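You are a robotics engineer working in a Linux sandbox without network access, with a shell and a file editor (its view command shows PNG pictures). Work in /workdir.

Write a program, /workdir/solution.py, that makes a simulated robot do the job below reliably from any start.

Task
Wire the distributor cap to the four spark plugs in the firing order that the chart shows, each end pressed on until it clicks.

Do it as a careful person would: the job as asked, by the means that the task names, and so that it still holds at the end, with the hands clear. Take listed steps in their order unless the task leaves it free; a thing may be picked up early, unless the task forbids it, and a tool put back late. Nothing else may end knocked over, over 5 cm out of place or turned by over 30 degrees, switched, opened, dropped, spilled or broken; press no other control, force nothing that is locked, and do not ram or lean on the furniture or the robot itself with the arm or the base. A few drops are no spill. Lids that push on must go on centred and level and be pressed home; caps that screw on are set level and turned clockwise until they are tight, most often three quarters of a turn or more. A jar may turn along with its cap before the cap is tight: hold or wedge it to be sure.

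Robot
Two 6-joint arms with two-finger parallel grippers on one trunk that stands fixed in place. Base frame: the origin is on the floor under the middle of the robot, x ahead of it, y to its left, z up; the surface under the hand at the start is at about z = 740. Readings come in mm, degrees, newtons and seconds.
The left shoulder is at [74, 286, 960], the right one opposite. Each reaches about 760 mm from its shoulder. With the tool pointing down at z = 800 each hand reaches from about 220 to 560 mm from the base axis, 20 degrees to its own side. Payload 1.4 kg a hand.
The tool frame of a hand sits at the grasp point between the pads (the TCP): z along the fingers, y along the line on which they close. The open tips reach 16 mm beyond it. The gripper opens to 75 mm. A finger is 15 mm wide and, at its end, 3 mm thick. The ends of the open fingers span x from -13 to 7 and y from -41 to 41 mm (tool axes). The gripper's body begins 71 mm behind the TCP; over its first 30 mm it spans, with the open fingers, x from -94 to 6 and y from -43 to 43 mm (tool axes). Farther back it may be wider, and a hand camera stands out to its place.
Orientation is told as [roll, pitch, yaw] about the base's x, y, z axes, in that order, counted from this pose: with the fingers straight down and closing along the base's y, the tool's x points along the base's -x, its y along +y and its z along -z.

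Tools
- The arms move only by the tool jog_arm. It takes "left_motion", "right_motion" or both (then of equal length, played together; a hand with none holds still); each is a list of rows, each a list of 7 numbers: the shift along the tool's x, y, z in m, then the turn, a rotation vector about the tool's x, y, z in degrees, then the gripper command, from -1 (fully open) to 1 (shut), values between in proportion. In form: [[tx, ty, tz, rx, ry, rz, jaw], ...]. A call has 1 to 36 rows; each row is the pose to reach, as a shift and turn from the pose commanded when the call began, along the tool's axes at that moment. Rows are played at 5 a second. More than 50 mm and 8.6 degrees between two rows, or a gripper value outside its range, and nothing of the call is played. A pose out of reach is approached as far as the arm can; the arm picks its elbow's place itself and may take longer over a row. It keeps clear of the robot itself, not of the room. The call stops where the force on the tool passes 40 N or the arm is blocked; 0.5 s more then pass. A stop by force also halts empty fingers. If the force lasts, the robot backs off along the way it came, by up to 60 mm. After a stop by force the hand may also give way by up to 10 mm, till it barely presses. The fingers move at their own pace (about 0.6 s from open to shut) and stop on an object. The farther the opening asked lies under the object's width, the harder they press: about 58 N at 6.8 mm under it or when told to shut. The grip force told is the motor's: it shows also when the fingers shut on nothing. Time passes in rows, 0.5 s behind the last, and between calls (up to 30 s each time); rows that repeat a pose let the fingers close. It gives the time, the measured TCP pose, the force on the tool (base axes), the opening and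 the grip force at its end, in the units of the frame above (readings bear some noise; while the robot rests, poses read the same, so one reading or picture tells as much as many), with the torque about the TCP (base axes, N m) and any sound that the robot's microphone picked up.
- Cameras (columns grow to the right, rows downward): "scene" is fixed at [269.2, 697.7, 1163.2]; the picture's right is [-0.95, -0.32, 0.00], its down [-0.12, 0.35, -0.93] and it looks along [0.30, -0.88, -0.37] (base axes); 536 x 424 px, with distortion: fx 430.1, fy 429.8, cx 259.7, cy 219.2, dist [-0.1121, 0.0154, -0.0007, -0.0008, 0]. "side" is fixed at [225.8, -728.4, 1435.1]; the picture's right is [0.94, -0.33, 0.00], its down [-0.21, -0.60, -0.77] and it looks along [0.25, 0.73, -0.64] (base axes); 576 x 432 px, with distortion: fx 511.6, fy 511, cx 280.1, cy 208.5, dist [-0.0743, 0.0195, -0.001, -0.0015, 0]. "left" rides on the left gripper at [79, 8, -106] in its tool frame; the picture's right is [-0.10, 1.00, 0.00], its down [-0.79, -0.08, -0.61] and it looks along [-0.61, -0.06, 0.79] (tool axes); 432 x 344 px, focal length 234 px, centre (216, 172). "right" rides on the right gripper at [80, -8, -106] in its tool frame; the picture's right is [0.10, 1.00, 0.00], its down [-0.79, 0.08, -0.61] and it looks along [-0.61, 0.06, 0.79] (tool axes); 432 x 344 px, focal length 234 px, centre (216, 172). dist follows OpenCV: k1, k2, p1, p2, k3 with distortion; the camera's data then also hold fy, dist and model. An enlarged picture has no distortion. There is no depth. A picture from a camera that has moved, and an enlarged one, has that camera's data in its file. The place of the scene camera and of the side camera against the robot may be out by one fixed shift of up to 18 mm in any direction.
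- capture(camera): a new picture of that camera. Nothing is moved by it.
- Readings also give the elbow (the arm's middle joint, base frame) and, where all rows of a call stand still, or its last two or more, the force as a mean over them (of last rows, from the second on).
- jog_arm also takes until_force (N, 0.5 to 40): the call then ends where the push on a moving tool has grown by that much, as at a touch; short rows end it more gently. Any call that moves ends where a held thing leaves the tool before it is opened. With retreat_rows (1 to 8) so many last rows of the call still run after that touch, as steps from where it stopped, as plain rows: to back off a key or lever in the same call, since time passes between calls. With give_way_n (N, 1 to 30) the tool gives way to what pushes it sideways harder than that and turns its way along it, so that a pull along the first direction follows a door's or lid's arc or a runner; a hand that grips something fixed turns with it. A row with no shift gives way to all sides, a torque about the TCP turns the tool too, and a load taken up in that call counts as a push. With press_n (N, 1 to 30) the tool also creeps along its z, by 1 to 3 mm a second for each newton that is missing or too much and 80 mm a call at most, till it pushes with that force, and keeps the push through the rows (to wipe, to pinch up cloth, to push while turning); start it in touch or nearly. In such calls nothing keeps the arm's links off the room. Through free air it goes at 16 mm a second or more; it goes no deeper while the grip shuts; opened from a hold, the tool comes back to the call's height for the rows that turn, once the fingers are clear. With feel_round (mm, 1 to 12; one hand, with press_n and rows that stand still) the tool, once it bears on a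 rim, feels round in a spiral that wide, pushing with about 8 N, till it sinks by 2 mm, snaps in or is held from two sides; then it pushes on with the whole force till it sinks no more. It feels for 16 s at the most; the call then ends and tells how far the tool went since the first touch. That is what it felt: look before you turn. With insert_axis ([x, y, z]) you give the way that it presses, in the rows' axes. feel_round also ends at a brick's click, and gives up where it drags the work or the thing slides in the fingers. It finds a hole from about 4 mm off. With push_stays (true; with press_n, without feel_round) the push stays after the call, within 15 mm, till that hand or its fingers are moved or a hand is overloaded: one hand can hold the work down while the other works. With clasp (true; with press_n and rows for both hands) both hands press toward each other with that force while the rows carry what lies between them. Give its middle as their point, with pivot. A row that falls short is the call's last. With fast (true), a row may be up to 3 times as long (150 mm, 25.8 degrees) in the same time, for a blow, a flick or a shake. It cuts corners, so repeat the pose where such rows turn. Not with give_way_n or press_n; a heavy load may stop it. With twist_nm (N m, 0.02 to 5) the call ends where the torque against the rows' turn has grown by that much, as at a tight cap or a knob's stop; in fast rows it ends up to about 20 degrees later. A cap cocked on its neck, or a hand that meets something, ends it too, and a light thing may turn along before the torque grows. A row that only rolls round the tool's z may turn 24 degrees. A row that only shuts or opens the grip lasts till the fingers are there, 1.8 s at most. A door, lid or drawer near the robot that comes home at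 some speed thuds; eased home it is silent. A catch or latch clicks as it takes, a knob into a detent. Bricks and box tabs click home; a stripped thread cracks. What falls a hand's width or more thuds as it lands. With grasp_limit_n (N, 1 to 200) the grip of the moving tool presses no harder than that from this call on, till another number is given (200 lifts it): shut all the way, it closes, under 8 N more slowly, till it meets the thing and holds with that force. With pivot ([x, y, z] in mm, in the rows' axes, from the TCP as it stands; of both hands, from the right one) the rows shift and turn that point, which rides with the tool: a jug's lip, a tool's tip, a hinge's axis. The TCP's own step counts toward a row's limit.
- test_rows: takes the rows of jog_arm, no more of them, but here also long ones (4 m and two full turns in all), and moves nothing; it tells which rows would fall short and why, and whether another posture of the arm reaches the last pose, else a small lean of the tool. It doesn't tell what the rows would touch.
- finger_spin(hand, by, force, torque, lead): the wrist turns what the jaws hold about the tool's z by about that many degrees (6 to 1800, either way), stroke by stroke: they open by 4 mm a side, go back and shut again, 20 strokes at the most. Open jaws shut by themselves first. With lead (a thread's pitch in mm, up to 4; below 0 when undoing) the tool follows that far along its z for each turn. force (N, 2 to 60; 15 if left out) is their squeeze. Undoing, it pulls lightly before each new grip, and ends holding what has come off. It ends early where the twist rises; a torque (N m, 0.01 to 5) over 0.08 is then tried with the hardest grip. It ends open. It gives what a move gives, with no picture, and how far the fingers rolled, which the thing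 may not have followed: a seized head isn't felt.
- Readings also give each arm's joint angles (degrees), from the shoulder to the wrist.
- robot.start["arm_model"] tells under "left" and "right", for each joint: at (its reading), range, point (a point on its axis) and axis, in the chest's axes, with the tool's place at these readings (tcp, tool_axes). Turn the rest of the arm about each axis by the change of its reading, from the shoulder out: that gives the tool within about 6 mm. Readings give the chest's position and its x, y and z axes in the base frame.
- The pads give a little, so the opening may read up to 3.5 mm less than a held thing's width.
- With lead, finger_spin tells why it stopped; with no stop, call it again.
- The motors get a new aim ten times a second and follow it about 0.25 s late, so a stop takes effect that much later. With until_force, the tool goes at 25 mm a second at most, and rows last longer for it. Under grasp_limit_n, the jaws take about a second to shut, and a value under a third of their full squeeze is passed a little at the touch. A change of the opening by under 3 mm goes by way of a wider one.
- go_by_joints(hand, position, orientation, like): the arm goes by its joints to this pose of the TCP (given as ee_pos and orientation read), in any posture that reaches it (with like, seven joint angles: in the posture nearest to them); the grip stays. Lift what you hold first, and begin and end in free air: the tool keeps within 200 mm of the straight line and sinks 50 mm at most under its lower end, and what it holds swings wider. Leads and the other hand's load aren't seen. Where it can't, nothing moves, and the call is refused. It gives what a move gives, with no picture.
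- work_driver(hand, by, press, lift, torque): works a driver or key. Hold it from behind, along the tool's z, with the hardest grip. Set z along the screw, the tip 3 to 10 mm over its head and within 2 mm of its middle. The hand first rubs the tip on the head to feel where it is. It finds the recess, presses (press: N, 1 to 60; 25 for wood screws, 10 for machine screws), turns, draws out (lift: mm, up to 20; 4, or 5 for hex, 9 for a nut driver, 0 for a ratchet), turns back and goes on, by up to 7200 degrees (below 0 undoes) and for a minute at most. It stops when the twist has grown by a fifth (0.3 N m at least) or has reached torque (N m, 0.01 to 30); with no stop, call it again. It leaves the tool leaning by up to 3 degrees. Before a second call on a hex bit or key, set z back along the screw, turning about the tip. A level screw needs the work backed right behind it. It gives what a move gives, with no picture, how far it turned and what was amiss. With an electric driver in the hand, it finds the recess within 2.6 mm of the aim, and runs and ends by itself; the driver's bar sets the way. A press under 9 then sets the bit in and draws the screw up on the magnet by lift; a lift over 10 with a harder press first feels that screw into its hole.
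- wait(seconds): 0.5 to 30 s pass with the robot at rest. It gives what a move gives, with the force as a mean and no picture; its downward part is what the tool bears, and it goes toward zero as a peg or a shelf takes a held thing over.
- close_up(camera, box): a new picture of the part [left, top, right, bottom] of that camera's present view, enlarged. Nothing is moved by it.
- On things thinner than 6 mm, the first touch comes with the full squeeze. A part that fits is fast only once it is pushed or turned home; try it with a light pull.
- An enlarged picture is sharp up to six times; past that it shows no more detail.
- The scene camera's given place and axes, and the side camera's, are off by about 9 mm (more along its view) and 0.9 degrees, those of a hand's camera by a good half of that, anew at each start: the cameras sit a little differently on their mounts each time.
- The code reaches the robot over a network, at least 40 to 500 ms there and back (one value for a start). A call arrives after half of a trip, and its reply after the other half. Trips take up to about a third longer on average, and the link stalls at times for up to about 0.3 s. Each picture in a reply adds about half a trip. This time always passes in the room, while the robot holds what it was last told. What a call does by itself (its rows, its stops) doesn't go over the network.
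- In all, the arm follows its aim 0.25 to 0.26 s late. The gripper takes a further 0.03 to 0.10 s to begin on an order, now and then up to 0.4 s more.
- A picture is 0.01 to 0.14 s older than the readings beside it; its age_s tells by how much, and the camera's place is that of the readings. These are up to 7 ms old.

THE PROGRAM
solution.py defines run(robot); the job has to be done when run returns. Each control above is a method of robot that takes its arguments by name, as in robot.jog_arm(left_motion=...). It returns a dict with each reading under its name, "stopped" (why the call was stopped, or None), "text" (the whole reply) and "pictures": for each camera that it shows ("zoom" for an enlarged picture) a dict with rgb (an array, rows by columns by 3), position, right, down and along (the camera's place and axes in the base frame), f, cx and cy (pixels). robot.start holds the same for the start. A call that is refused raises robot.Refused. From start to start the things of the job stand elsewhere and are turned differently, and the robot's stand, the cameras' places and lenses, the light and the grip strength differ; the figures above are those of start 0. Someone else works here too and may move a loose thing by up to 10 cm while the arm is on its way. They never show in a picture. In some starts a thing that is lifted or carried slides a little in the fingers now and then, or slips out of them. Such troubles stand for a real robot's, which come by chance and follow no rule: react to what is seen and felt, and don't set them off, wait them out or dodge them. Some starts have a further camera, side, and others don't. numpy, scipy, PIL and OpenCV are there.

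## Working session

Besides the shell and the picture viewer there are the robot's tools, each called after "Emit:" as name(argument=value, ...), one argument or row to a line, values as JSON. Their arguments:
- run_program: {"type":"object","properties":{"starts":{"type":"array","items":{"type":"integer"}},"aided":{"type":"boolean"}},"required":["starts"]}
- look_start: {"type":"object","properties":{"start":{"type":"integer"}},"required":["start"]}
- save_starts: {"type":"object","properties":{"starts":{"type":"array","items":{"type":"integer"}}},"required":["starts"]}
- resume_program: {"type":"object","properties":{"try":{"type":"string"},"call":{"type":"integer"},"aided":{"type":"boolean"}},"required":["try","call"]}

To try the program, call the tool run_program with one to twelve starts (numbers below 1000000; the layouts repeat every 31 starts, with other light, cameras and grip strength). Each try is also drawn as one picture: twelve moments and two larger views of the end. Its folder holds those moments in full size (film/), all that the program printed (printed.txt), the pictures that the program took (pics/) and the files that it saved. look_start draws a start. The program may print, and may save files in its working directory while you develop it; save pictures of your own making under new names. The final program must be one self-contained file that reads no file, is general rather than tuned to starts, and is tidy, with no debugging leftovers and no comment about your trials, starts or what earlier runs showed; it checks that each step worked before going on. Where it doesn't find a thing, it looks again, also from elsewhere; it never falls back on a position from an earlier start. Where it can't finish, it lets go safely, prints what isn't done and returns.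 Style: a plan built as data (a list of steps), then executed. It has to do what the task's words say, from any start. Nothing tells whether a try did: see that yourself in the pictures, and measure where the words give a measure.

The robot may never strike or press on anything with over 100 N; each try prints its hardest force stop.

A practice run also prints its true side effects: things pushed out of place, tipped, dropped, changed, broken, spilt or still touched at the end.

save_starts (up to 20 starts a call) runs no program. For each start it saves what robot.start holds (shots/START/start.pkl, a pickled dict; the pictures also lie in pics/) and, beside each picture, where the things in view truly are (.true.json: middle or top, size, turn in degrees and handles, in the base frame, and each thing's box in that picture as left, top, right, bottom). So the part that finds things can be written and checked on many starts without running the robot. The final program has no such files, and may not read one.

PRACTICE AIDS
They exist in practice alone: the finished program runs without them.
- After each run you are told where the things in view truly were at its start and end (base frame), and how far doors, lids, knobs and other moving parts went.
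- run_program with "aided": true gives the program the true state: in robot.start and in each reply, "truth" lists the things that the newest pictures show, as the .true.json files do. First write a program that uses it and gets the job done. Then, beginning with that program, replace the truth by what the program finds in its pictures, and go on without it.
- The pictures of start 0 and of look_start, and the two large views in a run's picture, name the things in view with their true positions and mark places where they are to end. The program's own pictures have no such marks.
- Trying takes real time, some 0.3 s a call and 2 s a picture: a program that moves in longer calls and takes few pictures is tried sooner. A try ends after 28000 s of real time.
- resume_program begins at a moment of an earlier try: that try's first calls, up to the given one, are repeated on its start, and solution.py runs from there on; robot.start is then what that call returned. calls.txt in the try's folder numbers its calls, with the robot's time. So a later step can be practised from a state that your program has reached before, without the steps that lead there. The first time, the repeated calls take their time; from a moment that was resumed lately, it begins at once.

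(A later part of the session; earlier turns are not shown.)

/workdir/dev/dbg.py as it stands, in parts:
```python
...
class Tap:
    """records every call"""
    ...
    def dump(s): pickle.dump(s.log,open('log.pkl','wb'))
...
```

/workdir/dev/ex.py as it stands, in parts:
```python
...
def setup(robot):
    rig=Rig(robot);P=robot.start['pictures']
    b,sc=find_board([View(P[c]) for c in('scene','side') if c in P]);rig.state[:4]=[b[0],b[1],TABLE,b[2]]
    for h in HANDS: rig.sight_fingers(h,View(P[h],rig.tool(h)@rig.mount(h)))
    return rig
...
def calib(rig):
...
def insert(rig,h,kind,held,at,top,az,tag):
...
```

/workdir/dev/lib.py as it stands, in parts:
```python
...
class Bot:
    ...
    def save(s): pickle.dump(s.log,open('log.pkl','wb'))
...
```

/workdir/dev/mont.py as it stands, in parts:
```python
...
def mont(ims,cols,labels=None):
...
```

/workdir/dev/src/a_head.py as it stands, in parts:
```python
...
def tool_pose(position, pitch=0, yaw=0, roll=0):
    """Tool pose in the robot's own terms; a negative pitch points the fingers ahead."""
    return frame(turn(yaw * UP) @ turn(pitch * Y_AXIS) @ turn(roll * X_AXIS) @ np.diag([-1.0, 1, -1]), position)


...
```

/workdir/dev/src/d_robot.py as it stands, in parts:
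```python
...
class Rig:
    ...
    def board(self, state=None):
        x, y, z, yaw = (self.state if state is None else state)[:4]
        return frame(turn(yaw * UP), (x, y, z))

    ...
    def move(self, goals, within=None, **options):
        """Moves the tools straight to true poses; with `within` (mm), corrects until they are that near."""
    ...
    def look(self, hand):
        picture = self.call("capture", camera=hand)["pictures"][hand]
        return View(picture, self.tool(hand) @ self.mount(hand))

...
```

```bash
cd /workdir; grep -n -E "lag|press|enter|relax|tip" runs/013_start0/notes.txt | cut -c1-230; grep -l blocked runs/*/notes.txt runs/*/calls.txt; sed -n 198,206p runs/014_start0/calls.txt | cut -c1-400
```

```text
43:      lag [-0.1  1.4  0.2  1.8  0.3 -0.1] tau [-0.02, 1.25, 1.07, 0.48, 0.08, 0.06]
44:enter left t 72.0 F [0.7, 0.6, 1.8] [0.72, -0.46, 2.2] w 15.6 57.3 stop None tool [524.8 -29.1 896.3] [("left joints allow a turn about the tool's z of", [90.0, -140.0])]
45:   tip [-0.5  0.4 -1.2] [-0.3 -0.2  0.1]
46:      lag [-0.2  1.5  0.7  3.4  0.2 -0.1] tau [-0.41, 1.04, 0.85, 0.4, 0.19, -0.02]
47:press 3.5 left t 73.3 F [0.4, -1.5, 2.2] [0.04, -0.91, 1.77] w 15.6 58.2 stop None tool [525.9 -30.1 894.9] [("left joints allow a turn about the tool's z of", [90.0, -140.0])]
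48:   tip [ 0.7 -0.5 -2.6] [-0.5  0.   0.2]
49:      lag [-0.2  2.   1.1  4.7  0.6 -0. ] tau [-0.31, 2.51, 1.81, 0.8, 0.26, 0.02]
50:press 5 left t 74.7 F [-0.6, -0.2, 3.0] [-0.12, -0.55, 4.47] w 15.6 58.0 stop None tool [526.1 -29.7 892.6] [("left joints allow a turn about the tool's z of", [90.0, -140.0])]
51:   tip [ 0.9 -0.  -4.9] [-0.6  0.   0.2]
52:      lag [-0.2  3.1  2.   7.1  1.3 -0. ] tau [-0.32, 3.54, 2.3, 0.99, 0.41, 0.02]
53:press 8 left t 76.1 F [0.9, 0.9, 6.2] [-1.01, 0.07, 6.37] w 15.6 58.1 stop None tool [525.7 -29.3 888.2] [("left joints allow a turn about the tool's z of", [100.0, -140.0])]
54:   tip [ 0.4  0.5 -9.3] [-0.6  0.3  0. ]
55:      lag [-0.3  4.5  2.8  9.3  2.  -0.1] tau [0.01, 5.62, 3.65, 1.53, 0.52, -0.0]
56:press 11 left t 77.5 F [-1.1, -0.7, 10.0] [-1.05, 0.81, 10.27] w 15.6 57.8 stop None tool [524.7 -30.1 885.5] [("left joints allow a turn about the tool's z of", [100.0, -140.0])]
57:   tip [ -0.7  -0.3 -12. ] [-0.4  0.3 -0.1]
58:      lag [-0.2  5.7  3.4 12.8  3.3 -0.1] tau [-0.24, 6.5, 4.47, 1.87, 0.6, -0.01]
59:press 14 left t 79.4 F [-0.6, 1.0, 1.2] [-0.35, -0.19, 11.92] w 15.6 57.6 stop stopped in row 4 (left hand): the arm was blocked; the commanded pose is now the measured one tool [525.8 -30.6 884.9] [("left joints allow a turn a
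60:   tip [  0.6  -1.2 -12.5] [-0.2 -0.5  0.4]
61:pressed 63
62:      lag [-0.1 -1.2 -0.7 -2.2 -1.1  0. ] tau [-0.4, -1.98, -1.67, -0.72, 0.01, 0.0]
64:   tip [  1.5  -0.4 -11.4] [-0.3 -0.2  0.3]
65:      lag [-0.1 -0.1  0.1  0.2 -0.4  0.1] tau [-0.35, -0.62, -0.24, -0.05, -0.04, -0.0]
66:   tip [  1.2  -0.  -12.4] [-0.3 -0.   0.2]
87:      lag [-0.2  0.1  0.2  2.3 -0.4  0.1] tau [-0.0, 0.45, 0.44, 0.25, -0.03, -0.03]
88:enter right t 93.7 F [0.5, 1.0, 2.0] [0.23, 0.28, 0.99] w 16.6 58.5 stop None tool [414.3 -88.9 832.3] [("right joints allow a turn about the tool's z of", [110.0, -120.0]), ('stops so far', 1)]
89:   tip [-2.5 -0.6 -8.9] [ 0.1  0.4 -0.2]
90:      lag [-0.1  0.5  0.4  4.5 -0.1  0.1] tau [-0.23, 2.04, 1.22, 0.85, 0.01, -0.03]
91:press 3.5 right t 95.1 F [-1.0, -0.7, 5.1] [-1.14, -0.06, 5.79] w 16.6 57.9 stop None tool [415.7 -88.  828.6] [("right joints allow a turn about the tool's z of", [110.0, -120.0]), ('stops so far', 1)]
92:   tip [ -1.    0.5 -12.5] [-0.3 -0.2  0. ]
93:      lag [-0.2  1.2  0.7  5.5 -0.3  0.1] tau [0.01, 2.17, 1.09, 0.88, -0.09, -0.01]
94:press 5 right t 96.5 F [-1.0, -0.3, 6.4] [-1.5, -0.98, 6.31] w 16.6 58.9 stop None tool [415.2 -87.4 825.7] [("right joints allow a turn about the tool's z of", [120.0, -120.0]), ('stops so far', 1)]
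95:   tip [ -1.5   1.1 -15.5] [-0.3 -0.1 -0. ]
96:      lag [-0.4  2.3  1.2  8.7 -0.9 -0. ] tau [-0.06, 3.86, 2.2, 1.64, -0.14, 0.09]
97:press 8 right t 97.9 F [-1.8, -1.2, 11.3] [-1.77, -1.09, 10.92] w 16.6 58.5 stop None tool [414.3 -87.1 823.5] [("right joints allow a turn about the tool's z of", [120.0, -120.0]), ('stops so far', 1)]
98:   tip [ -2.3   1.4 -17.6] [-0.2 -0.3  0.1]
99:      lag [-0.3  3.1  1.4 12.1 -1.1  0.1] tau [-0.23, 4.99, 2.74, 2.14, -0.14, 0.0]
100:press 11 right t 99.3 F [-3.5, -0.4, 12.9] [-2.88, -1.13, 14.15] w 16.6 57.6 stop None tool [413.7 -88.  821.3] [("right joints allow a turn about the tool's z of", [120.0, -120.0]), ('stops so far', 1)]
101:   tip [ -2.9   0.5 -19.9] [-0.3 -0.3  0. ]
102:      lag [-0.3  3.7  2.3 14.3 -1.3  0.1] tau [-0.15, 4.9, 3.55, 2.4, -0.15, 0.03]
103:press 14 right t 100.7 F [-0.8, 1.0, 12.7] [-0.07, 0.38, 12.43] w 16.6 57.8 stop None tool [413.3 -88.2 816.4] [("right joints allow a turn about the tool's z of", [120.0, -110.0]), ('heard', 'snap'), ('stops so far', 1)]
104:   tip [ -3.6   0.2 -24.8] [-0.2  0.3  0.1]
105:pressed 87
106:      lag [-0.3  0.5 -0.5  1.  -0.6 -0.1] tau [-0.12, 1.42, -0.66, 0.16, -0.13, 0.06]
107:relax right t 103.0 F [-5.5, -3.2, 6.9] [-5.18, -2.76, 6.14] w 16.6 58.1 stop None tool [416.5 -87.8 820.5] [("right joints allow a turn about the tool's z of", [110.0, -120.0]), ('stops so far', 1)]
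108:   tip [  0.1   0.7 -20.6] [ 0.1 -1.   0.2]
109:      lag [-0.3 -0.4 -1.1 -1.7 -0.3 -0. ] tau [-0.07, -0.1, -1.54, -0.48, -0.07, -0.02]
111:   tip [  0.7   0.8 -19.8] [ 0.2 -1.2  0.2]
112:      lag [-0.3  0.5 -0.5  1.1 -0.6  0. ] tau [-0.13, 1.05, -0.41, 0.15, -0.05, -0.02]
113:   tip [  0.    0.9 -20.7] [ 0.1 -1.1  0.1]
runs/013_start0/notes.txt
runs/014_start0/notes.txt
```

```bash
cd /workdir; python3 - <<'E'
import pickle,numpy as np
np.set_printoptions(suppress=True,precision=1,linewidth=200)
for run in ('013_start0','014_start0'):
    L=pickle.load(open(f'runs/{run}/log.pkl','rb'))
    for i,(n,k,r) in enumerate(L):
        if r.get('stopped'): print(run,i,r['text'][:900]); print({a:np.array(b)*([1000]*3+[1]*4) for a,b in k.items()})
m=L[0][2]['arm_model'];print(m)
E
```

```text
013_start0 62 time: 79.4
left_ee_pos: [524.8, -42.4, 889.9]
left_orientation: [2.8, -64.0, -70.6]
left_force: [-0.6, 1.0, 1.2]
left_mean force: [-0.35, -0.19, 11.92]
left_torque: [0.04, 0.04, -0.03]
left_width: 15.6
left_gripper_force: 57.6
left_joint angles: [28.3, 39.2, 0.0, 93.7, -10.7, 55.5, -21.0]
left_elbow: [224.9, 211.0, 1164.9]
right_ee_pos: [418.6, -90.8, 893.6]
right_orientation: [-5.9, -63.5, 28.0]
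right_force: [0.8, 0.2, 0.7]
right_mean force: [0.01, -0.02, 0.53]
right_torque: [0.0, -0.01, -0.01]
right_width: 16.6
right_gripper_force: 57.7
right_joint angles: [34.7, 6.0, 0.0, 143.9, -32.9, 102.0, 3.1]
right_elbow: [99.1, -272.9, 1223.1]
left joints allow a turn about the tool's z of: [90.0, -140.0]
chest position: [0.1, -0.1, 960.0]
chest axes: [[1.0, 0.0, 0.0], [0.0, 1.0, 0.0], [0.0, 0.0, 1.0]]
heard: snap
stops so far: 1
stopped in row 4 (left hand): the arm was blocked; the commanded p
{'left_motion': array([[14.8, -2.4,  3. ,  0.3,  1.9, -1.2,  1. ],
       [27.5, -5.3,  4.2,  0.7,  3.9, -2.4,  1. ],
       [27.5, -5.3,  4.2,  0.7,  3.9, -2.4,  1. ],
       [27.5, -5.3,  4.2,  0.7,  3.9, -2.4,  1. ]])}
014_start0 62 time: 79.4
left_ee_pos: [524.8, -42.4, 889.9]
left_orientation: [2.8, -64.0, -70.6]
left_force: [-0.6, 1.0, 1.2]
left_mean force: [-0.35, -0.19, 11.92]
left_torque: [0.04, 0.04, -0.03]
left_width: 15.6
left_gripper_force: 57.6
left_joint angles: [28.3, 39.2, 0.0, 93.7, -10.7, 55.5, -21.0]
left_elbow: [224.9, 211.0, 1164.9]
right_ee_pos: [418.6, -90.8, 893.6]
right_orientation: [-5.9, -63.5, 28.0]
right_force: [0.8, 0.2, 0.7]
right_mean force: [0.01, -0.02, 0.53]
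right_torque: [0.0, -0.01, -0.01]
right_width: 16.6
right_gripper_force: 57.7
right_joint angles: [34.7, 6.0, 0.0, 143.9, -32.9, 102.0, 3.1]
right_elbow: [99.1, -272.9, 1223.1]
left joints allow a turn about the tool's z of: [90.0, -140.0]
chest position: [0.1, -0.1, 960.0]
chest axes: [[1.0, 0.0, 0.0], [0.0, 1.0, 0.0], [0.0, 0.0, 1.0]]
heard: snap
stops so far: 1
stopped in row 4 (left hand): the arm was blocked; the commanded p
{'left_motion': array([[14.8, -2.4,  3. ,  0.3,  1.9, -1.2,  1. ],
       [27.5, -5.3,  4.2,  0.7,  3.9, -2.4,  1. ],
       [27.5, -5.3,  4.2,  0.7,  3.9, -2.4,  1. ],
       [27.5, -5.3,  4.2,  0.7,  3.9, -2.4,  1. ]])}
014_start0 170 time: 190.8
left_ee_pos: [415.4, 3.5, 833.3]
left_orientation: [-3.7, -67.9, -21.3]
left_force: [1.0, -0.6, 0.6]
left_mean force: [4.69, -2.67, 10.39]
left_torque: [0.08, 0.01, 0.02]
left_width: 16.6
left_gripper_force: 57.9
left_joint angles: [45.6, 29.2, 0.0, 137.6, -53.4, 108.8, 9.4]
left_elbow: [164.1, 194.1, 1189.9]
right_ee_pos: [530.2, -96.3, 886.8]
right_orientation: [-6.1, -64.0, 76.1]
right_force: [0.3, 0.6, -1.5]
right_mean force: [-2.29, -0.18, 0.73]
right_torque: [0.02, -0.06, 0.03]
right_width: 15.6
right_gripper_force: 58.0
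right_joint angles: [11.0, 32.5, 0.0, 103.3, -3.0, 40.0, -38.2]
right_elbow: [219.1, -269.1, 1183.1]
left joints allow a turn about the tool's z of: [130.0, -110.0]
chest position: [0.2, -0.1, 960.0]
chest axes: [[1.0, 0.0, -0.0001], [0.0, 1.0, 0.0], [0.0001, 0.0, 1.0]]
stops so far: 2
stopped in row 4 (left hand): the arm was blocked; the commanded pos
{'left_motion': array([[20.6,  2.3,  1.5, -0.3,  2.9,  0.9,  1. ],
       [36.6,  5.1, -1.1, -0.5,  5.9,  1.9,  1. ],
       [36.6,  5.1, -1.1, -0.5,  5.9,  1.9,  1. ],
       [36.6,  5.1, -1.1, -0.5,  5.9,  1.9,  1. ]])}
{'left': {'at': [44.12, 17.69, 0.0, 76.77, 85.4, 89.63, 43.88], 'range': [[-148.0, 173.0], [-88.0, 118.0], [0.0, 0.0], [2.0, 175.0], [-88.0, 88.0], [2.0, 178.0], [-118.0, 118.0]], 'point': [[60.0, 300.0, -40.9], [74.3, 286.1, 0.0], [74.3, 286.1, 0.0], [131.9, 230.2, 251.5], [310.6, 56.9, 292.3], [339.1, 29.3, 218.4], [310.7, 56.6, 183.0]], 'axis': [[0.0, 0.0, -1.0], [0.6962, 0.7179, 0.0], [0.0, 0.0, 0.0], [0.6962, 0.7179, 0.0], [0.6962, 0.7179, 0.0], [0.7179, -0.6962, 0.0026], [0.0026, 0.0064, 1.0]], 'slides': [False, False, False, False, False, False, False], 'tcp': [266.3, 55.9, 52.1], 'tool_axes': [[-1.0, 0.0043, 0.0026], [0.0042, 1.0, -0.0064], [-0.0026, -0.0064, -1.0]]}, 'right': {'at': [28.58, 11.62, 0.0, 84.52, 83.73, 89.55, 28.37], 'range': [[-148.0, 173.0], [-88.0, 118.0], [0.0, 0.0], [2.0, 175.0], [-88.0, 88.0], [2.0, 178.0], [-118.0, 118.0]], 'point': [[60.0, -300.0, -40.9], [77.6, -290.4, 0.0], [77.6, -290.4, 0.0], [124.3, -265.0, 258.6], [343.8, -145.4, 292.0], [378.6, -126.4, 218.1], [343.9, -145.0, 182.7]], 'axis': [[0.0, 0.0, 1.0], [-0.4784, 0.8782, 0.0], [0.0, 0.0, 0.0], [-0.4784, 0.8782, 0.0], [-0.4784, 0.8782, 0.0], [-0.8782, -0.4784, -0.0021], [-0.0019, 0.0078, -1.0]], 'slides': [False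, False, False, False, False, False, False], 'tcp': [299.7, -144.2, 51.8], 'tool_axes': [[-1.0, -0.0036, 0.0018], [-0.0036, 1.0, 0.0078], [-0.0019, 0.0078, -1.0]]}}
```

```bash
cd /workdir; ls shots/0 shots/0/pics; python3 - <<'E'
import json,glob,numpy as np,pickle
B=pickle.load(open('dev/boards.pkl','rb'))
print(type(B), (list(B.items())[:2] if isinstance(B,dict) else B[:2]))
print(json.load(open(glob.glob('shots/0/pics/*scene.true.json')[0])))
E
```

```text
shots/0:
pics
start.pkl

shots/0/pics:
000_left.json
000_left.png
000_left.true.json
000_right.json
000_right.png
000_right.true.json
000_scene.json
000_scene.png
000_scene.true.json
000_side.json
000_side.png
000_side.true.json
<class 'dict'> [(0, {'scene': (array([[ 9.96389220e-01, -7.30645091e-02, -4.32446604e-02,
         5.47391524e+02],
       [ 7.32335521e-02,  9.97312083e-01,  2.33564040e-03,
        -6.41583558e+01],
       [ 4.29577699e-02, -5.49416700e-03,  9.99061782e-01,
         7.43951386e+02],
       [ 0.00000000e+00,  0.00000000e+00,  0.00000000e+00,
         1.00000000e+00]]), np.float64(0.3748637911972363)), 'side': (array([[ 9.99984022e-01,  6.79165923e-04, -5.61200227e-03,
         5.51951873e+02],
       [-6.87220766e-04,  9.99998736e-01, -1.43348488e-03,
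        -6.72079093e+01],
       [ 5.61102161e-03,  1.43731866e-03,  9.99983225e-01,
         7.42130625e+02],
       [ 0.00000000e+00,  0.00000000e+00,  0.00000000e+00,
         1.00000000e+00]]), np.float64(0.7129646097008915)), 'left': (array([[ 9.92519877e-01, -1.21572641e-01, -1.11528532e-02,
         5.67616300e+02],
       [ 1.21576754e-01,  9.92581985e-01, -3.10984920e-04,
        -5.29544431e+01],
       [ 1.11079284e-02, -1.04726897e-03,  9.99937757e-01,
         7.50302656e+02],
       [ 0.00000000e+00,  0.00000000e+00,  0.00000000e+00,
         1.00000000e+00]]), np.float64(0.21856876666159383)), 'right': (array([[ 9.97499386e-01, -7.06229996e-02,  2.71416545e-03,
         5.25449951e+02],
       [ 7.06698944e-02,  9.97157315e-01, -2.61353401e-02,
        -4.48468106e+01],
       [-8.60693823e-04,  2.62617954e-02,  9.99654729e-01,
         7.31733054e+02],
       [ 0.00000000e+00,  0.00000000e+00,  0.00000000e+00,
         1.00000000e+00]]), np.float64(0.48717996499600347))}), (1, {'scene': (array([[ 9.96305021e-01, -6.96560982e-02, -5.02427406e-02,
         5.04869052e+02],
       [ 6.98611901e-02,  9.97553989e-01,  2.33537943e-03,
        -5.23725041e+01],
       [ 4.99571728e-02, -5.83676790e-03,  9.98734306e-01,
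         7.49754372e+02],
       [ 0.00000000e+00,  0.00000000e+00,  0.00000000e+00,
         1.00000000e+00]]), np.float64(0.39240515629223)), 'side': (array([[ 9.99804784e-01, -5.22371463e-03,  1.90553740e-02,
         5.00680977e+02],
       [ 5.37213307e-03,  9.99955569e-01, -7.74594103e-03,
        -4.85270429e+01],
       [-1.90140648e-02,  7.84679690e-03,  9.99788424e-01,
         7.51034703e+02],
       [ 0.00000000e+00,  0.00000000e+00,  0.00000000e+00,
         1.00000000e+00]]), np.float64(0.601414725467368)), 'left': (array([[ 9.99616114e-01,  2.54617306e-02,  1.09236110e-02,
         4.94404675e+02],
       [-2.53118030e-02,  9.99586402e-01, -1.36505697e-02,
        -6.17758819e+01],
       [-1.12666602e-02,  1.33688331e-02,  9.99847157e-01,
         7.36846130e+02],
       [ 0.00000000e+00,  0.00000000e+00,  0.00000000e+00,
         1.00000000e+00]]), np.float64(0.6722655489796207)), 'right': (array([[ 9.99682032e-01, -2.22709840e-02, -1.18252901e-02,
         4.89149962e+02],
       [ 2.21190198e-02,  9.99673020e-01, -1.28297204e-02,
        -6.36656670e+01],
       [ 1.21071540e-02,  1.25640771e-02,  9.99847769e-01,
         7.31971141e+02],
       [ 0.00000000e+00,  0.00000000e+00,  0.00000000e+00,
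         1.00000000e+00]]), np.float64(0.5836474307055354))})]
{'time_s': 0.0, 'things': [{'name': 'ignition lead', 'centre': [409.0, 230.0, 745.0], 'corners': [[475.0, 235.0, 744.0], [464.0, 265.0, 744.0], [327.0, 223.0, 749.0], [345.0, 178.0, 749.0]], 'top_z': 749.0, 'box': [224, 349, 336, 386]}, {'name': 'black lead end', 'centre': [307.0, 215.0, 748.0], 'size': [17.0, 17.0, 47.0], 'yaw': -68.0, 'tilt': 90, 'foot_top_z': [740.0, 757.0], 'box': [335, 367, 370, 381]}, {'name': 'orange lead end', 'centre': [325.0, 170.0, 749.0], 'size': [18.0, 18.0, 46.0], 'yaw': -68.0, 'tilt': 90, 'foot_top_z': [740.0, 758.0], 'box': [328, 345, 361, 358]}, {'name': 'ignition lead', 'centre': [391.0, 90.0, 745.0], 'corners': [[462.0, 88.0, 743.0], [453.0, 112.0, 744.0], [310.0, 101.0, 749.0], [316.0, 54.0, 749.0]], 'top_z': 749.0, 'box': [269, 304, 359, 330]}, {'name': 'black lead end', 'centre': [289.0, 99.0, 748.0], 'size': [17.0, 17.0, 47.0], 'yaw': -83.0, 'tilt': 90, 'foot_top_z': [740.0, 757.0], 'box': [359, 323, 390, 335]}, {'name': 'orange lead end', 'centre': [295.0, 51.0, 749.0], 'size': [18.0, 18.0, 46.0], 'yaw': -83.0, 'tilt': 90, 'foot_top_z': [740.0, 758.0], 'box': [359, 306, 387, 319]}, {'name': 'ignition lead', 'centre': [431.0, -266.0, 745.0], 'corners': [[495.0, -282.0, 744.0], [368.0, -213.0, 749.0], [349.0, -257.0, 749.0], [481.0, -310.0, 744.0]], 'top_z': 749.0, 'box': [304, 224, 362, 245]}, {'name': 'black lead end', 'centre': [348.0, -205.0, 748.0], 'size': [17.0, 17.0, 47.0], 'yaw': -113.0, 'tilt': 90, 'foot_top_z': [740.0, 757.0], 'box': [350, 241, 370, 252]}, {'name': 'orange lead end', 'centre': [330.0, -249.0, 749.0], 'size': [18.0, 18.0, 46.0], 'yaw': -113.0, 'tilt': 90, 'foot_top_z': [740.0, 758.0], 'box': [361, 235, 382, 247]}, {'name': 'ignition lead', 'centre':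 [594.0, -353.0, 745.0], 'corners': [[661.0, -359.0, 744.0], [655.0, -329.0, 744.0], [512.0, -345.0, 749.0], [522.0, -393.0, 749.0]], 'top_z': 749.0, 'box': [272, 209, 304, 219]}, {'name': 'black lead end', 'centre': [491.0, -350.0, 748.0], 'size': [17.0, 17.0, 47.0], 'yaw': -78.0, 'tilt': 90, 'foot_top_z': [740.0, 757.0], 'box': [304, 214, 322, 221]}, {'name': 'orange lead end', 'centre': [502.0, -397.0, 749.0], 'size': [18.0, 18.0, 46.0], 'yaw': -78.0, 'tilt': 90, 'foot_top_z': [740.0, 758.0], 'box': [304, 208, 322, 215]}]}
```

```bash
cd /workdir; cat dev/mont.py dev/show.py dev/n.sh dev/build.py; cat dev/t8.py | head -60
```

```text
import sys,pickle,numpy as np,cv2
def mont(ims,cols,labels=None):
    h=max(i.shape[0] for i in ims);w=max(i.shape[1] for i in ims)
    rows=(len(ims)+cols-1)//cols
    out=np.zeros((rows*h,cols*w,3),np.uint8)
    for k,i in enumerate(ims):
        r,c=divmod(k,cols)
        out[r*h:r*h+i.shape[0],c*w:c*w+i.shape[1]]=i
        if labels: cv2.putText(out,str(labels[k]),(c*w+4,r*h+18),0,0.6,(255,0,255),2)
    return out
def save(name,im): cv2.imwrite(name,im[:,:,::-1])
import sys,glob;sys.path.insert(0,'/workdir/dev')
from mont import *
import os
# show.py run cols scale [call numbers or a-b]
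run=sorted(glob.glob(f'/workdir/runs/{sys.argv[1]}*'))[-1];cols=int(sys.argv[2]);sc=float(sys.argv[3])
fs=sorted(glob.glob(run+'/pics/*.png'))
sel=set()
for a in sys.argv[4:]:
    if '-' in a: x,y=a.split('-');sel|=set(range(int(x),int(y)+1))
    else: sel.add(int(a))
if sel: fs=[f for f in fs if int(os.path.basename(f).split('_')[0]) in sel]
ims=[cv2.imread(f)[:,:,::-1] for f in fs]
ims=[cv2.resize(i,(int(432*sc),int(i.shape[0]*432*sc/i.shape[1])),interpolation=cv2.INTER_AREA if 432*sc<=i.shape[1] else cv2.INTER_CUBIC) for i in ims]
save('/workdir/view/a.png',mont(ims,cols,[os.path.basename(f)[:-4] for f in fs]))
#!/bin/bash
# n.sh RUN FROMPATTERN
sed -n "/$2/,\$p" /workdir/runs/$1*/notes.txt | sed 's/("[a-z]* joints allow[^]]*\])//' | cut -c1-${3:-400}
import glob
s='\n\n'.join(open(f).read().rstrip('\n')+'\n' for f in sorted(glob.glob('/workdir/dev/src/*.py')))
open('/workdir/dev/sol.py','w').write(s)
import sys,json,glob,pickle;sys.path.insert(0,'/workdir/dev')
from lib import *
np.set_printoptions(suppress=True,precision=0,linewidth=200)
Bs=pickle.load(open('/workdir/dev/boards.pkl','rb'))
print(type(Bs), Bs[0] if not isinstance(Bs,dict) else list(Bs.items())[0])
for i in range(31):
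    d=pickle.load(open(f'/workdir/shots/{i}/start.pkl','rb'))
    K={h:Kin(d['arm_model'][h]) for h in('left','right')}
    E={}
    for f in glob.glob(f'/workdir/shots/{i}/pics/*.true.json'):
        for t in json.load(open(f))['things']:
            if t['name'].startswith('black'):E[tuple(t['centre'])]=t
    out=[]
    for c,t in sorted(E.items(),key=lambda e:-e[0][1]):
        row=[]
        for h in K:
            best=None
            for pitch in range(-20,36,5):
                q,e=K[h].ik(pose([c[0],c[1],753],pitch,t['yaw']+90))
                if e<1:best=pitch
            row.append(best)
        out.append(f"({c[0]:.0f},{c[1]:.0f},{t['yaw']+90:.0f}) L{row[0]} R{row[1]}")
    print(i,' | '.join(out))
```

```bash
cd /workdir; cp solution.py dev/exp014.py; cat > solution.py <<'E'
import sys; sys.path.insert(0,'/workdir/dev')
from ex import *
def run(robot):
    robot=Tap(robot)
    try: main(robot)
    finally: robot.dump()
def main(robot):
    rig=setup(robot);calib(rig)
    c=rig.board()[:3,3]
    for x in (260,400):
        rig.move({h:tool_pose((x,c[1]+SIDE[h]*240,980),5) for h in HANDS})
        for h in HANDS:
            v=rig.look(h)
            pickle.dump((v.pose,rig.state,rig.doubt),open(f'survey_{h}{x}.pkl','wb'))
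E
```

```text
(no output)
```

Emit:
run_program(
  starts=[7,8,12,14,15,16,19,20,24,25,26,27],
  aided=true,
)

```text
start 7: the program ran to its end; ended at 26 s after 21 calls; force stops 0; side effects: none; picture: runs/015_start7/film.png
truly, at the start (base frame, mm): ignition lead middle [333.0, 204.0, 745.0]; black lead end middle [237.0, 243.0, 748.0], turned -99.0 degrees; orange lead end middle [230.0, 196.0, 749.0], turned -99.0 degrees; ignition lead middle [433.0, 100.0, 745.0]; black lead end middle [342.0, 137.0, 748.0], turned -104.0 degrees; orange lead end middle [333.0, 119.0, 749.0], turned -117.0 degrees; ignition lead middle [437.0, -304.0, 751.0]; black lead end middle [404.0, -201.0, 755.0], turned -146.0 degrees; orange lead end middle [332.0, -267.0, 749.0], turned -124.0 degrees; ignition lead middle [428.0, -321.0, 747.0]; black lead end middle [326.0, -308.0, 753.0], turned -82.0 degrees; orange lead end middle [334.0, -370.0, 749.0], turned -76.0 degrees
truly, at the end (base frame, mm): ignition lead middle [333.0, 204.0, 745.0]; black lead end middle [237.0, 243.0, 748.0], turned -99.0 degrees; orange lead end middle [230.0, 196.0, 749.0], turned -99.0 degrees; ignition lead middle [433.0, 100.0, 745.0]; black lead end middle [342.0, 137.0, 748.0], turned -104.0 degrees; orange lead end middle [333.0, 119.0, 749.0], turned -117.0 degrees; ignition lead middle [437.0, -304.0, 751.0]; black lead end middle [404.0, -201.0, 755.0], turned -146.0 degrees; orange lead end middle [332.0, -267.0, 749.0], turned -124.0 degrees; ignition lead middle [428.0, -321.0, 747.0]; black lead end middle [326.0, -308.0, 753.0], turned -82.0 degrees; orange lead end middle [334.0, -370.0, 749.0], turned -76.0 degrees; firing order chart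 middle [709.0, -39.0, 873.0], turned -94.0 degrees

start 8: the program ran to its end; ended at 28 s after 19 calls; force stops 0; side effects: none; picture: runs/015_start8/film.png
truly, at the start (base frame, mm): ignition lead middle [480.0, 133.0, 745.0]; black lead end middle [384.0, 169.0, 748.0], turned -97.0 degrees; orange lead end middle [378.0, 121.0, 749.0], turned -97.0 degrees; ignition lead middle [420.0, -35.0, 751.0]; black lead end middle [322.0, -15.0, 749.0], turned -94.0 degrees; orange lead end middle [319.0, -63.0, 749.0], turned -93.0 degrees; ignition lead middle [562.0, -389.0, 745.0]; black lead end middle [473.0, -337.0, 748.0], turned -107.0 degrees; orange lead end middle [460.0, -382.0, 749.0], turned -107.0 degrees; ignition lead middle [439.0, -331.0, 753.0]; black lead end middle [342.0, -358.0, 749.0], turned -62.0 degrees; orange lead end middle [364.0, -400.0, 749.0], turned -62.0 degrees
truly, at the end (base frame, mm): ignition lead middle [480.0, 133.0, 745.0]; black lead end middle [384.0, 169.0, 748.0], turned -97.0 degrees; orange lead end middle [378.0, 121.0, 749.0], turned -97.0 degrees; ignition lead middle [420.0, -35.0, 751.0]; black lead end middle [322.0, -15.0, 749.0], turned -94.0 degrees; orange lead end middle [319.0, -63.0, 749.0], turned -93.0 degrees; ignition lead middle [562.0, -389.0, 745.0]; black lead end middle [473.0, -337.0, 748.0], turned -107.0 degrees; orange lead end middle [460.0, -382.0, 749.0], turned -107.0 degrees; ignition lead middle [439.0, -331.0, 753.0]; black lead end middle [342.0, -358.0, 749.0], turned -62.0 degrees; orange lead end middle [364.0, -400.0, 749.0], turned -62.0 degrees

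start 12: the program ran to its end; ended at 26 s after 21 calls; force stops 0; side effects: none; picture: runs/015_start12/film.png
truly, at the start (base frame, mm): ignition lead middle [430.0, 209.0, 745.0]; black lead end middle [328.0, 222.0, 748.0], turned -84.0 degrees; orange lead end middle [333.0, 175.0, 749.0], turned -84.0 degrees; ignition lead middle [416.0, 107.0, 745.0]; black lead end middle [316.0, 95.0, 748.0], turned -70.0 degrees; orange lead end middle [323.0, 69.0, 749.0], turned -80.0 degrees; ignition lead middle [395.0, -168.0, 775.0]; black lead end middle [307.0, -130.0, 749.0], turned -67.0 degrees; orange lead end middle [325.0, -174.0, 749.0], turned -68.0 degrees; ignition lead middle [576.0, -367.0, 745.0]; black lead end middle [476.0, -341.0, 748.0], turned -91.0 degrees; orange lead end middle [476.0, -388.0, 749.0], turned -91.0 degrees
truly, at the end (base frame, mm): ignition lead middle [430.0, 209.0, 745.0]; black lead end middle [328.0, 222.0, 748.0], turned -84.0 degrees; orange lead end middle [333.0, 175.0, 749.0], turned -84.0 degrees; ignition lead middle [416.0, 107.0, 745.0]; black lead end middle [316.0, 95.0, 748.0], turned -70.0 degrees; orange lead end middle [323.0, 69.0, 749.0], turned -80.0 degrees; ignition lead middle [395.0, -168.0, 775.0]; black lead end middle [307.0, -130.0, 749.0], turned -67.0 degrees; orange lead end middle [325.0, -174.0, 749.0], turned -68.0 degrees; ignition lead middle [576.0, -367.0, 745.0]; black lead end middle [476.0, -341.0, 748.0], turned -91.0 degrees; orange lead end middle [476.0, -388.0, 749.0], turned -91.0 degrees

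start 14: the program ran to its end; ended at 28 s after 21 calls; force stops 0; side effects: none; picture: runs/015_start14/film.png
truly, at the start (base frame, mm): ignition lead middle [371.0, 102.0, 745.0]; black lead end middle [269.0, 114.0, 748.0], turned -83.0 degrees; orange lead end middle [274.0, 66.0, 749.0], turned -83.0 degrees; ignition lead middle [456.0, 101.0, 747.0]; black lead end middle [365.0, 154.0, 748.0], turned -106.0 degrees; orange lead end middle [352.0, 94.0, 750.0], turned -100.0 degrees; ignition lead middle [444.0, -266.0, 745.0]; black lead end middle [351.0, -221.0, 748.0], turned -102.0 degrees; orange lead end middle [341.0, -268.0, 749.0], turned -103.0 degrees; ignition lead middle [559.0, -305.0, 745.0]; black lead end middle [461.0, -335.0, 748.0], turned -59.0 degrees; orange lead end middle [486.0, -376.0, 749.0], turned -60.0 degrees
truly, at the end (base frame, mm): ignition lead middle [371.0, 102.0, 745.0]; black lead end middle [269.0, 114.0, 748.0], turned -83.0 degrees; orange lead end middle [274.0, 66.0, 749.0], turned -83.0 degrees; ignition lead middle [456.0, 101.0, 747.0]; black lead end middle [365.0, 154.0, 748.0], turned -106.0 degrees; orange lead end middle [352.0, 94.0, 750.0], turned -100.0 degrees; ignition lead middle [444.0, -266.0, 745.0]; black lead end middle [351.0, -221.0, 748.0], turned -102.0 degrees; orange lead end middle [341.0, -268.0, 749.0], turned -103.0 degrees; ignition lead middle [559.0, -305.0, 745.0]; black lead end middle [461.0, -335.0, 748.0], turned -59.0 degrees; orange lead end middle [486.0, -376.0, 749.0], turned -60.0 degrees

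start 15: the program ran to its end; ended at 27 s after 21 calls; force stops 0; side effects: none; picture: runs/015_start15/film.png
truly, at the start (base frame, mm): ignition lead middle [346.0, 182.0, 753.0]; black lead end middle [275.0, 255.0, 749.0], turned -121.0 degrees; orange lead end middle [250.0, 214.0, 749.0], turned -122.0 degrees; ignition lead middle [451.0, 192.0, 745.0]; black lead end middle [355.0, 154.0, 748.0], turned -55.0 degrees; orange lead end middle [383.0, 115.0, 749.0], turned -55.0 degrees; ignition lead middle [301.0, -205.0, 748.0]; black lead end middle [201.0, -169.0, 748.0], turned -81.0 degrees; orange lead end middle [210.0, -216.0, 749.0], turned -80.0 degrees; ignition lead middle [357.0, -407.0, 745.0]; black lead end middle [279.0, -340.0, 749.0], turned -117.0 degrees; orange lead end middle [257.0, -384.0, 749.0], turned -117.0 degrees
truly, at the end (base frame, mm): ignition lead middle [346.0, 182.0, 753.0]; black lead end middle [275.0, 255.0, 749.0], turned -121.0 degrees; orange lead end middle [250.0, 214.0, 749.0], turned -122.0 degrees; ignition lead middle [451.0, 192.0, 745.0]; black lead end middle [355.0, 154.0, 748.0], turned -55.0 degrees; orange lead end middle [383.0, 115.0, 749.0], turned -55.0 degrees; ignition lead middle [301.0, -205.0, 748.0]; black lead end middle [201.0, -169.0, 748.0], turned -81.0 degrees; orange lead end middle [210.0, -216.0, 749.0], turned -80.0 degrees; ignition lead middle [357.0, -407.0, 745.0]; black lead end middle [279.0, -340.0, 749.0], turned -117.0 degrees; orange lead end middle [257.0, -384.0, 749.0], turned -117.0 degrees; firing order chart middle [708.0, -87.0, 873.0], turned -91.0 degrees

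start 16: the program ran to its end; ended at 26 s after 21 calls; force stops 0; side effects: none; picture: runs/015_start16/film.png
truly, at the start (base frame, mm): ignition lead middle [339.0, 121.0, 756.0]; black lead end middle [242.0, 151.0, 748.0], turned -92.0 degrees; orange lead end middle [240.0, 103.0, 749.0], turned -94.0 degrees; ignition lead middle [428.0, 97.0, 745.0]; black lead end middle [349.0, 152.0, 748.0], turned -122.0 degrees; orange lead end middle [324.0, 111.0, 749.0], turned -122.0 degrees; ignition lead middle [361.0, -210.0, 754.0]; black lead end middle [283.0, -140.0, 749.0], turned -106.0 degrees; orange lead end middle [271.0, -186.0, 749.0], turned -105.0 degrees; ignition lead middle [519.0, -304.0, 745.0]; black lead end middle [417.0, -294.0, 748.0], turned -82.0 degrees; orange lead end middle [424.0, -342.0, 749.0], turned -82.0 degrees
truly, at the end (base frame, mm): ignition lead middle [339.0, 121.0, 756.0]; black lead end middle [242.0, 151.0, 748.0], turned -92.0 degrees; orange lead end middle [240.0, 103.0, 749.0], turned -94.0 degrees; ignition lead middle [428.0, 97.0, 745.0]; black lead end middle [349.0, 152.0, 748.0], turned -122.0 degrees; orange lead end middle [324.0, 111.0, 749.0], turned -122.0 degrees; ignition lead middle [361.0, -210.0, 754.0]; black lead end middle [283.0, -140.0, 749.0], turned -106.0 degrees; orange lead end middle [271.0, -186.0, 749.0], turned -105.0 degrees; ignition lead middle [519.0, -304.0, 745.0]; black lead end middle [417.0, -294.0, 748.0], turned -82.0 degrees; orange lead end middle [424.0, -342.0, 749.0], turned -82.0 degrees; firing order chart middle [768.0, 1.0, 873.0], turned -87.0 degrees

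start 19: the program ran to its end; ended at 24 s after 21 calls; force stops 0; side effects: none; picture: runs/015_start19/film.png
truly, at the start (base frame, mm): ignition lead middle [562.0, 240.0, 748.0]; black lead end middle [460.0, 247.0, 749.0], turned -80.0 degrees; orange lead end middle [466.0, 204.0, 749.0], turned -83.0 degrees; ignition lead middle [583.0, 198.0, 747.0]; black lead end middle [499.0, 142.0, 749.0], turned -44.0 degrees; orange lead end middle [516.0, 124.0, 749.0], turned -55.0 degrees; ignition lead middle [398.0, -229.0, 745.0]; black lead end middle [313.0, -171.0, 748.0], turned -110.0 degrees; orange lead end middle [296.0, -216.0, 749.0], turned -111.0 degrees; ignition lead middle [406.0, -351.0, 745.0]; black lead end middle [310.0, -314.0, 748.0], turned -98.0 degrees; orange lead end middle [304.0, -361.0, 749.0], turned -98.0 degrees
truly, at the end (base frame, mm): ignition lead middle [562.0, 240.0, 748.0]; black lead end middle [460.0, 247.0, 749.0], turned -80.0 degrees; orange lead end middle [466.0, 204.0, 749.0], turned -83.0 degrees; ignition lead middle [583.0, 198.0, 747.0]; black lead end middle [499.0, 142.0, 749.0], turned -44.0 degrees; orange lead end middle [516.0, 124.0, 749.0], turned -55.0 degrees; ignition lead middle [398.0, -229.0, 745.0]; black lead end middle [313.0, -171.0, 748.0], turned -110.0 degrees; orange lead end middle [296.0, -216.0, 749.0], turned -111.0 degrees; ignition lead middle [406.0, -351.0, 745.0]; black lead end middle [310.0, -314.0, 748.0], turned -98.0 degrees; orange lead end middle [304.0, -361.0, 749.0], turned -98.0 degrees

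start 20: the program ran to its end; ended at 28 s after 21 calls; force stops 0; side effects: none; picture: runs/015_start20/film.png
truly, at the start (base frame, mm): ignition lead middle [530.0, 253.0, 745.0]; black lead end middle [427.0, 260.0, 748.0], turned -80.0 degrees; orange lead end middle [435.0, 213.0, 749.0], turned -80.0 degrees; ignition lead middle [392.0, 131.0, 745.0]; black lead end middle [289.0, 125.0, 748.0], turned -73.0 degrees; orange lead end middle [304.0, 79.0, 749.0], turned -73.0 degrees; ignition lead middle [510.0, -316.0, 745.0]; black lead end middle [409.0, -295.0, 748.0], turned -88.0 degrees; orange lead end middle [411.0, -343.0, 749.0], turned -89.0 degrees; ignition lead middle [404.0, -365.0, 748.0]; black lead end middle [312.0, -326.0, 749.0], turned -102.0 degrees; orange lead end middle [301.0, -374.0, 749.0], turned -104.0 degrees
truly, at the end (base frame, mm): ignition lead middle [530.0, 253.0, 745.0]; black lead end middle [427.0, 260.0, 748.0], turned -80.0 degrees; orange lead end middle [435.0, 213.0, 749.0], turned -80.0 degrees; ignition lead middle [392.0, 131.0, 745.0]; black lead end middle [289.0, 125.0, 748.0], turned -73.0 degrees; orange lead end middle [304.0, 79.0, 749.0], turned -73.0 degrees; ignition lead middle [510.0, -316.0, 745.0]; black lead end middle [409.0, -295.0, 748.0], turned -88.0 degrees; orange lead end middle [411.0, -343.0, 749.0], turned -89.0 degrees; ignition lead middle [404.0, -365.0, 748.0]; black lead end middle [312.0, -326.0, 749.0], turned -102.0 degrees; orange lead end middle [301.0, -374.0, 749.0], turned -104.0 degrees; firing order chart middle [747.0, -30.0, 873.0], turned -93.0 degrees

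start 24: the program ran to its end; ended at 26 s after 21 calls; force stops 0; side effects: none; picture: runs/015_start24/film.png
truly, at the start (base frame, mm): ignition lead middle [424.0, 272.0, 745.0]; black lead end middle [328.0, 233.0, 748.0], turned -54.0 degrees; orange lead end middle [357.0, 194.0, 749.0], turned -54.0 degrees; ignition lead middle [413.0, 55.0, 770.0]; black lead end middle [329.0, 101.0, 750.0], turned -108.0 degrees; orange lead end middle [317.0, 49.0, 749.0], turned -109.0 degrees; ignition lead middle [428.0, -313.0, 745.0]; black lead end middle [348.0, -248.0, 748.0], turned -115.0 degrees; orange lead end middle [327.0, -291.0, 749.0], turned -116.0 degrees; ignition lead middle [596.0, -286.0, 745.0]; black lead end middle [495.0, -308.0, 750.0], turned -63.0 degrees; orange lead end middle [518.0, -354.0, 749.0], turned -63.0 degrees
truly, at the end (base frame, mm): ignition lead middle [424.0, 272.0, 745.0]; black lead end middle [328.0, 233.0, 748.0], turned -54.0 degrees; orange lead end middle [357.0, 194.0, 749.0], turned -54.0 degrees; ignition lead middle [413.0, 55.0, 770.0]; black lead end middle [329.0, 101.0, 750.0], turned -108.0 degrees; orange lead end middle [317.0, 49.0, 749.0], turned -109.0 degrees; ignition lead middle [428.0, -313.0, 745.0]; black lead end middle [348.0, -248.0, 748.0], turned -115.0 degrees; orange lead end middle [327.0, -291.0, 749.0], turned -116.0 degrees; ignition lead middle [596.0, -286.0, 745.0]; black lead end middle [495.0, -308.0, 750.0], turned -63.0 degrees; orange lead end middle [518.0, -354.0, 749.0], turned -63.0 degrees

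start 25: the program ran to its end; ended at 27 s after 21 calls; force stops 0; side effects: none; picture: runs/015_start25/film.png
truly, at the start (base frame, mm): ignition lead middle [506.0, 142.0, 745.0]; black lead end middle [409.0, 176.0, 748.0], turned -96.0 degrees; orange lead end middle [404.0, 128.0, 749.0], turned -96.0 degrees; ignition lead middle [358.0, -32.0, 771.0]; black lead end middle [291.0, 41.0, 749.0], turned -119.0 degrees; orange lead end middle [268.0, -2.0, 749.0], turned -121.0 degrees; ignition lead middle [371.0, -264.0, 745.0]; black lead end middle [264.0, -262.0, 748.0], turned -63.0 degrees; orange lead end middle [286.0, -304.0, 749.0], turned -63.0 degrees; ignition lead middle [474.0, -372.0, 745.0]; black lead end middle [372.0, -385.0, 748.0], turned -69.0 degrees; orange lead end middle [389.0, -430.0, 749.0], turned -70.0 degrees
truly, at the end (base frame, mm): ignition lead middle [506.0, 142.0, 745.0]; black lead end middle [409.0, 176.0, 748.0], turned -96.0 degrees; orange lead end middle [404.0, 128.0, 749.0], turned -96.0 degrees; ignition lead middle [358.0, -32.0, 771.0]; black lead end middle [291.0, 41.0, 749.0], turned -119.0 degrees; orange lead end middle [268.0, -2.0, 749.0], turned -121.0 degrees; ignition lead middle [371.0, -264.0, 745.0]; black lead end middle [264.0, -262.0, 748.0], turned -63.0 degrees; orange lead end middle [286.0, -304.0, 749.0], turned -63.0 degrees; ignition lead middle [474.0, -372.0, 745.0]; black lead end middle [372.0, -385.0, 748.0], turned -69.0 degrees; orange lead end middle [389.0, -430.0, 749.0], turned -70.0 degrees

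start 26: the program ran to its end; ended at 26 s after 21 calls; force stops 0; side effects: none; picture: runs/015_start26/film.png
truly, at the start (base frame, mm): ignition lead middle [420.0, 96.0, 752.0]; black lead end middle [325.0, 136.0, 749.0], turned -99.0 degrees; orange lead end middle [318.0, 89.0, 749.0], turned -100.0 degrees; ignition lead middle [530.0, 168.0, 745.0]; black lead end middle [429.0, 145.0, 748.0], turned -64.0 degrees; orange lead end middle [451.0, 102.0, 749.0], turned -64.0 degrees; ignition lead middle [567.0, -275.0, 747.0]; black lead end middle [474.0, -228.0, 748.0], turned -99.0 degrees; orange lead end middle [462.0, -298.0, 750.0], turned -91.0 degrees; ignition lead middle [499.0, -284.0, 745.0]; black lead end middle [397.0, -301.0, 749.0], turned -67.0 degrees; orange lead end middle [418.0, -345.0, 749.0], turned -67.0 degrees
truly, at the end (base frame, mm): ignition lead middle [420.0, 96.0, 752.0]; black lead end middle [325.0, 136.0, 749.0], turned -99.0 degrees; orange lead end middle [318.0, 89.0, 749.0], turned -100.0 degrees; ignition lead middle [530.0, 168.0, 745.0]; black lead end middle [429.0, 145.0, 748.0], turned -64.0 degrees; orange lead end middle [451.0, 102.0, 749.0], turned -64.0 degrees; ignition lead middle [567.0, -275.0, 747.0]; black lead end middle [474.0, -228.0, 748.0], turned -99.0 degrees; orange lead end middle [462.0, -298.0, 750.0], turned -91.0 degrees; ignition lead middle [499.0, -284.0, 745.0]; black lead end middle [397.0, -301.0, 749.0], turned -67.0 degrees; orange lead end middle [418.0, -345.0, 749.0], turned -67.0 degrees

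start 27: the program ran to its end; ended at 26 s after 21 calls; force stops 0; side effects: none; picture: runs/015_start27/film.png
truly, at the start (base frame, mm): ignition lead middle [425.0, 105.0, 755.0]; black lead end middle [325.0, 118.0, 748.0], turned -83.0 degrees; orange lead end middle [330.0, 69.0, 750.0], turned -85.0 degrees; ignition lead middle [521.0, 107.0, 745.0]; black lead end middle [421.0, 134.0, 748.0], turned -92.0 degrees; orange lead end middle [420.0, 86.0, 749.0], turned -92.0 degrees; ignition lead middle [491.0, -226.0, 745.0]; black lead end middle [387.0, -223.0, 748.0], turned -77.0 degrees; orange lead end middle [398.0, -269.0, 749.0], turned -77.0 degrees; ignition lead middle [411.0, -332.0, 745.0]; black lead end middle [323.0, -279.0, 748.0], turned -107.0 degrees; orange lead end middle [309.0, -325.0, 749.0], turned -107.0 degrees
truly, at the end (base frame, mm): ignition lead middle [425.0, 105.0, 755.0]; black lead end middle [325.0, 118.0, 748.0], turned -83.0 degrees; orange lead end middle [330.0, 69.0, 750.0], turned -85.0 degrees; ignition lead middle [521.0, 107.0, 745.0]; black lead end middle [421.0, 134.0, 748.0], turned -92.0 degrees; orange lead end middle [420.0, 86.0, 749.0], turned -92.0 degrees; ignition lead middle [491.0, -226.0, 745.0]; black lead end middle [387.0, -223.0, 748.0], turned -77.0 degrees; orange lead end middle [398.0, -269.0, 749.0], turned -77.0 degrees; ignition lead middle [411.0, -332.0, 745.0]; black lead end middle [323.0, -279.0, 748.0], turned -107.0 degrees; orange lead end middle [309.0, -325.0, 749.0], turned -107.0 degrees
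```

```bash
cd /workdir; grep -h -c True runs/015*/notes.txt | xargs; grep -H -E "False|skip" runs/015*/notes.txt | cut -c1-150; python3 - <<'E'
import sys;sys.path.insert(0,'dev')
from dbg import *
import glob
for part,ss in enumerate(([7,8,12,14,15,16],[19,20,24,25,26,27])):
    ims=[];lab=[]
    for s in ss:
        L=pickle.load(open(f'runs/015_start{s}/log.pkl','rb'))
        caps=[(k['camera'],r) for n,k,r in L if n=='capture'][-4:]
        for c,r in [caps[0],caps[2],caps[1],caps[3]]: ims.append(r['pictures'][c]['rgb'][:280]);lab.append(f'{s}{c[0]}')
    save(f'view/s{part}.png',mont(ims,4,lab))
E
```

```text
5 5 6 6 4 3 3 5 6 5 6 4
runs/015_start12/notes.txt:board  right False 0.45 4 [ 35.9 -10.1  -9.8   0.5  -3.    3.6]
runs/015_start14/notes.txt:board  left False 0.43 3 [17.2  0.7 11.7  1.6  2.6  0.6]
runs/015_start19/notes.txt:board  right False 0.49 1 [ 11.7  -2.7 -11.8  -0.7  -0.6   1. ]
runs/015_start19/notes.txt:board  left False 0.48 1 [ 4.1  2.   4.8 -1.  -1.3  0.2]
runs/015_start20/notes.txt:board  right False 0.45 1 [ 9.4  3.4 -1.7 -2.8  2.7 -2. ]
runs/015_start20/notes.txt:board  right False 0.48 3 [13.7  9.9  7.2 -3.4  0.2 -4.1]
runs/015_start20/notes.txt:board  left False 0.5 2 [ 6.9 -0.2 -7.7  0.3 -3.1 -1.2]
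runs/015_start24/notes.txt:board  left False 0.42 2 [ 9.2 -5.6 -5.2  3.9  2.5 -1.8]
runs/015_start24/notes.txt:board  left False 0.35 2 [ 7.1 -8.5 -8.3  3.6  1.  -3.7]
runs/015_start24/notes.txt:board  left False 0.38 5 [  4.3 -20.4  12.3   3.9   3.2  -2.6]
runs/015_start25/notes.txt:board  left False 0.47 2 [ 7.6 -4.7 -2.7 -0.6  0.8 -1. ]
runs/015_start27/notes.txt:board  left False 0.44 2 [ 8.1  0.1 -5.2  1.1 -3.2  0.8]
runs/015_start8/notes.txt:board  left False 0.48 3 [15.  -5.2 -1.3  1.3 -0.1  4.5]
runs/015_start8/notes.txt:skip left (-170, 110, 190)
```

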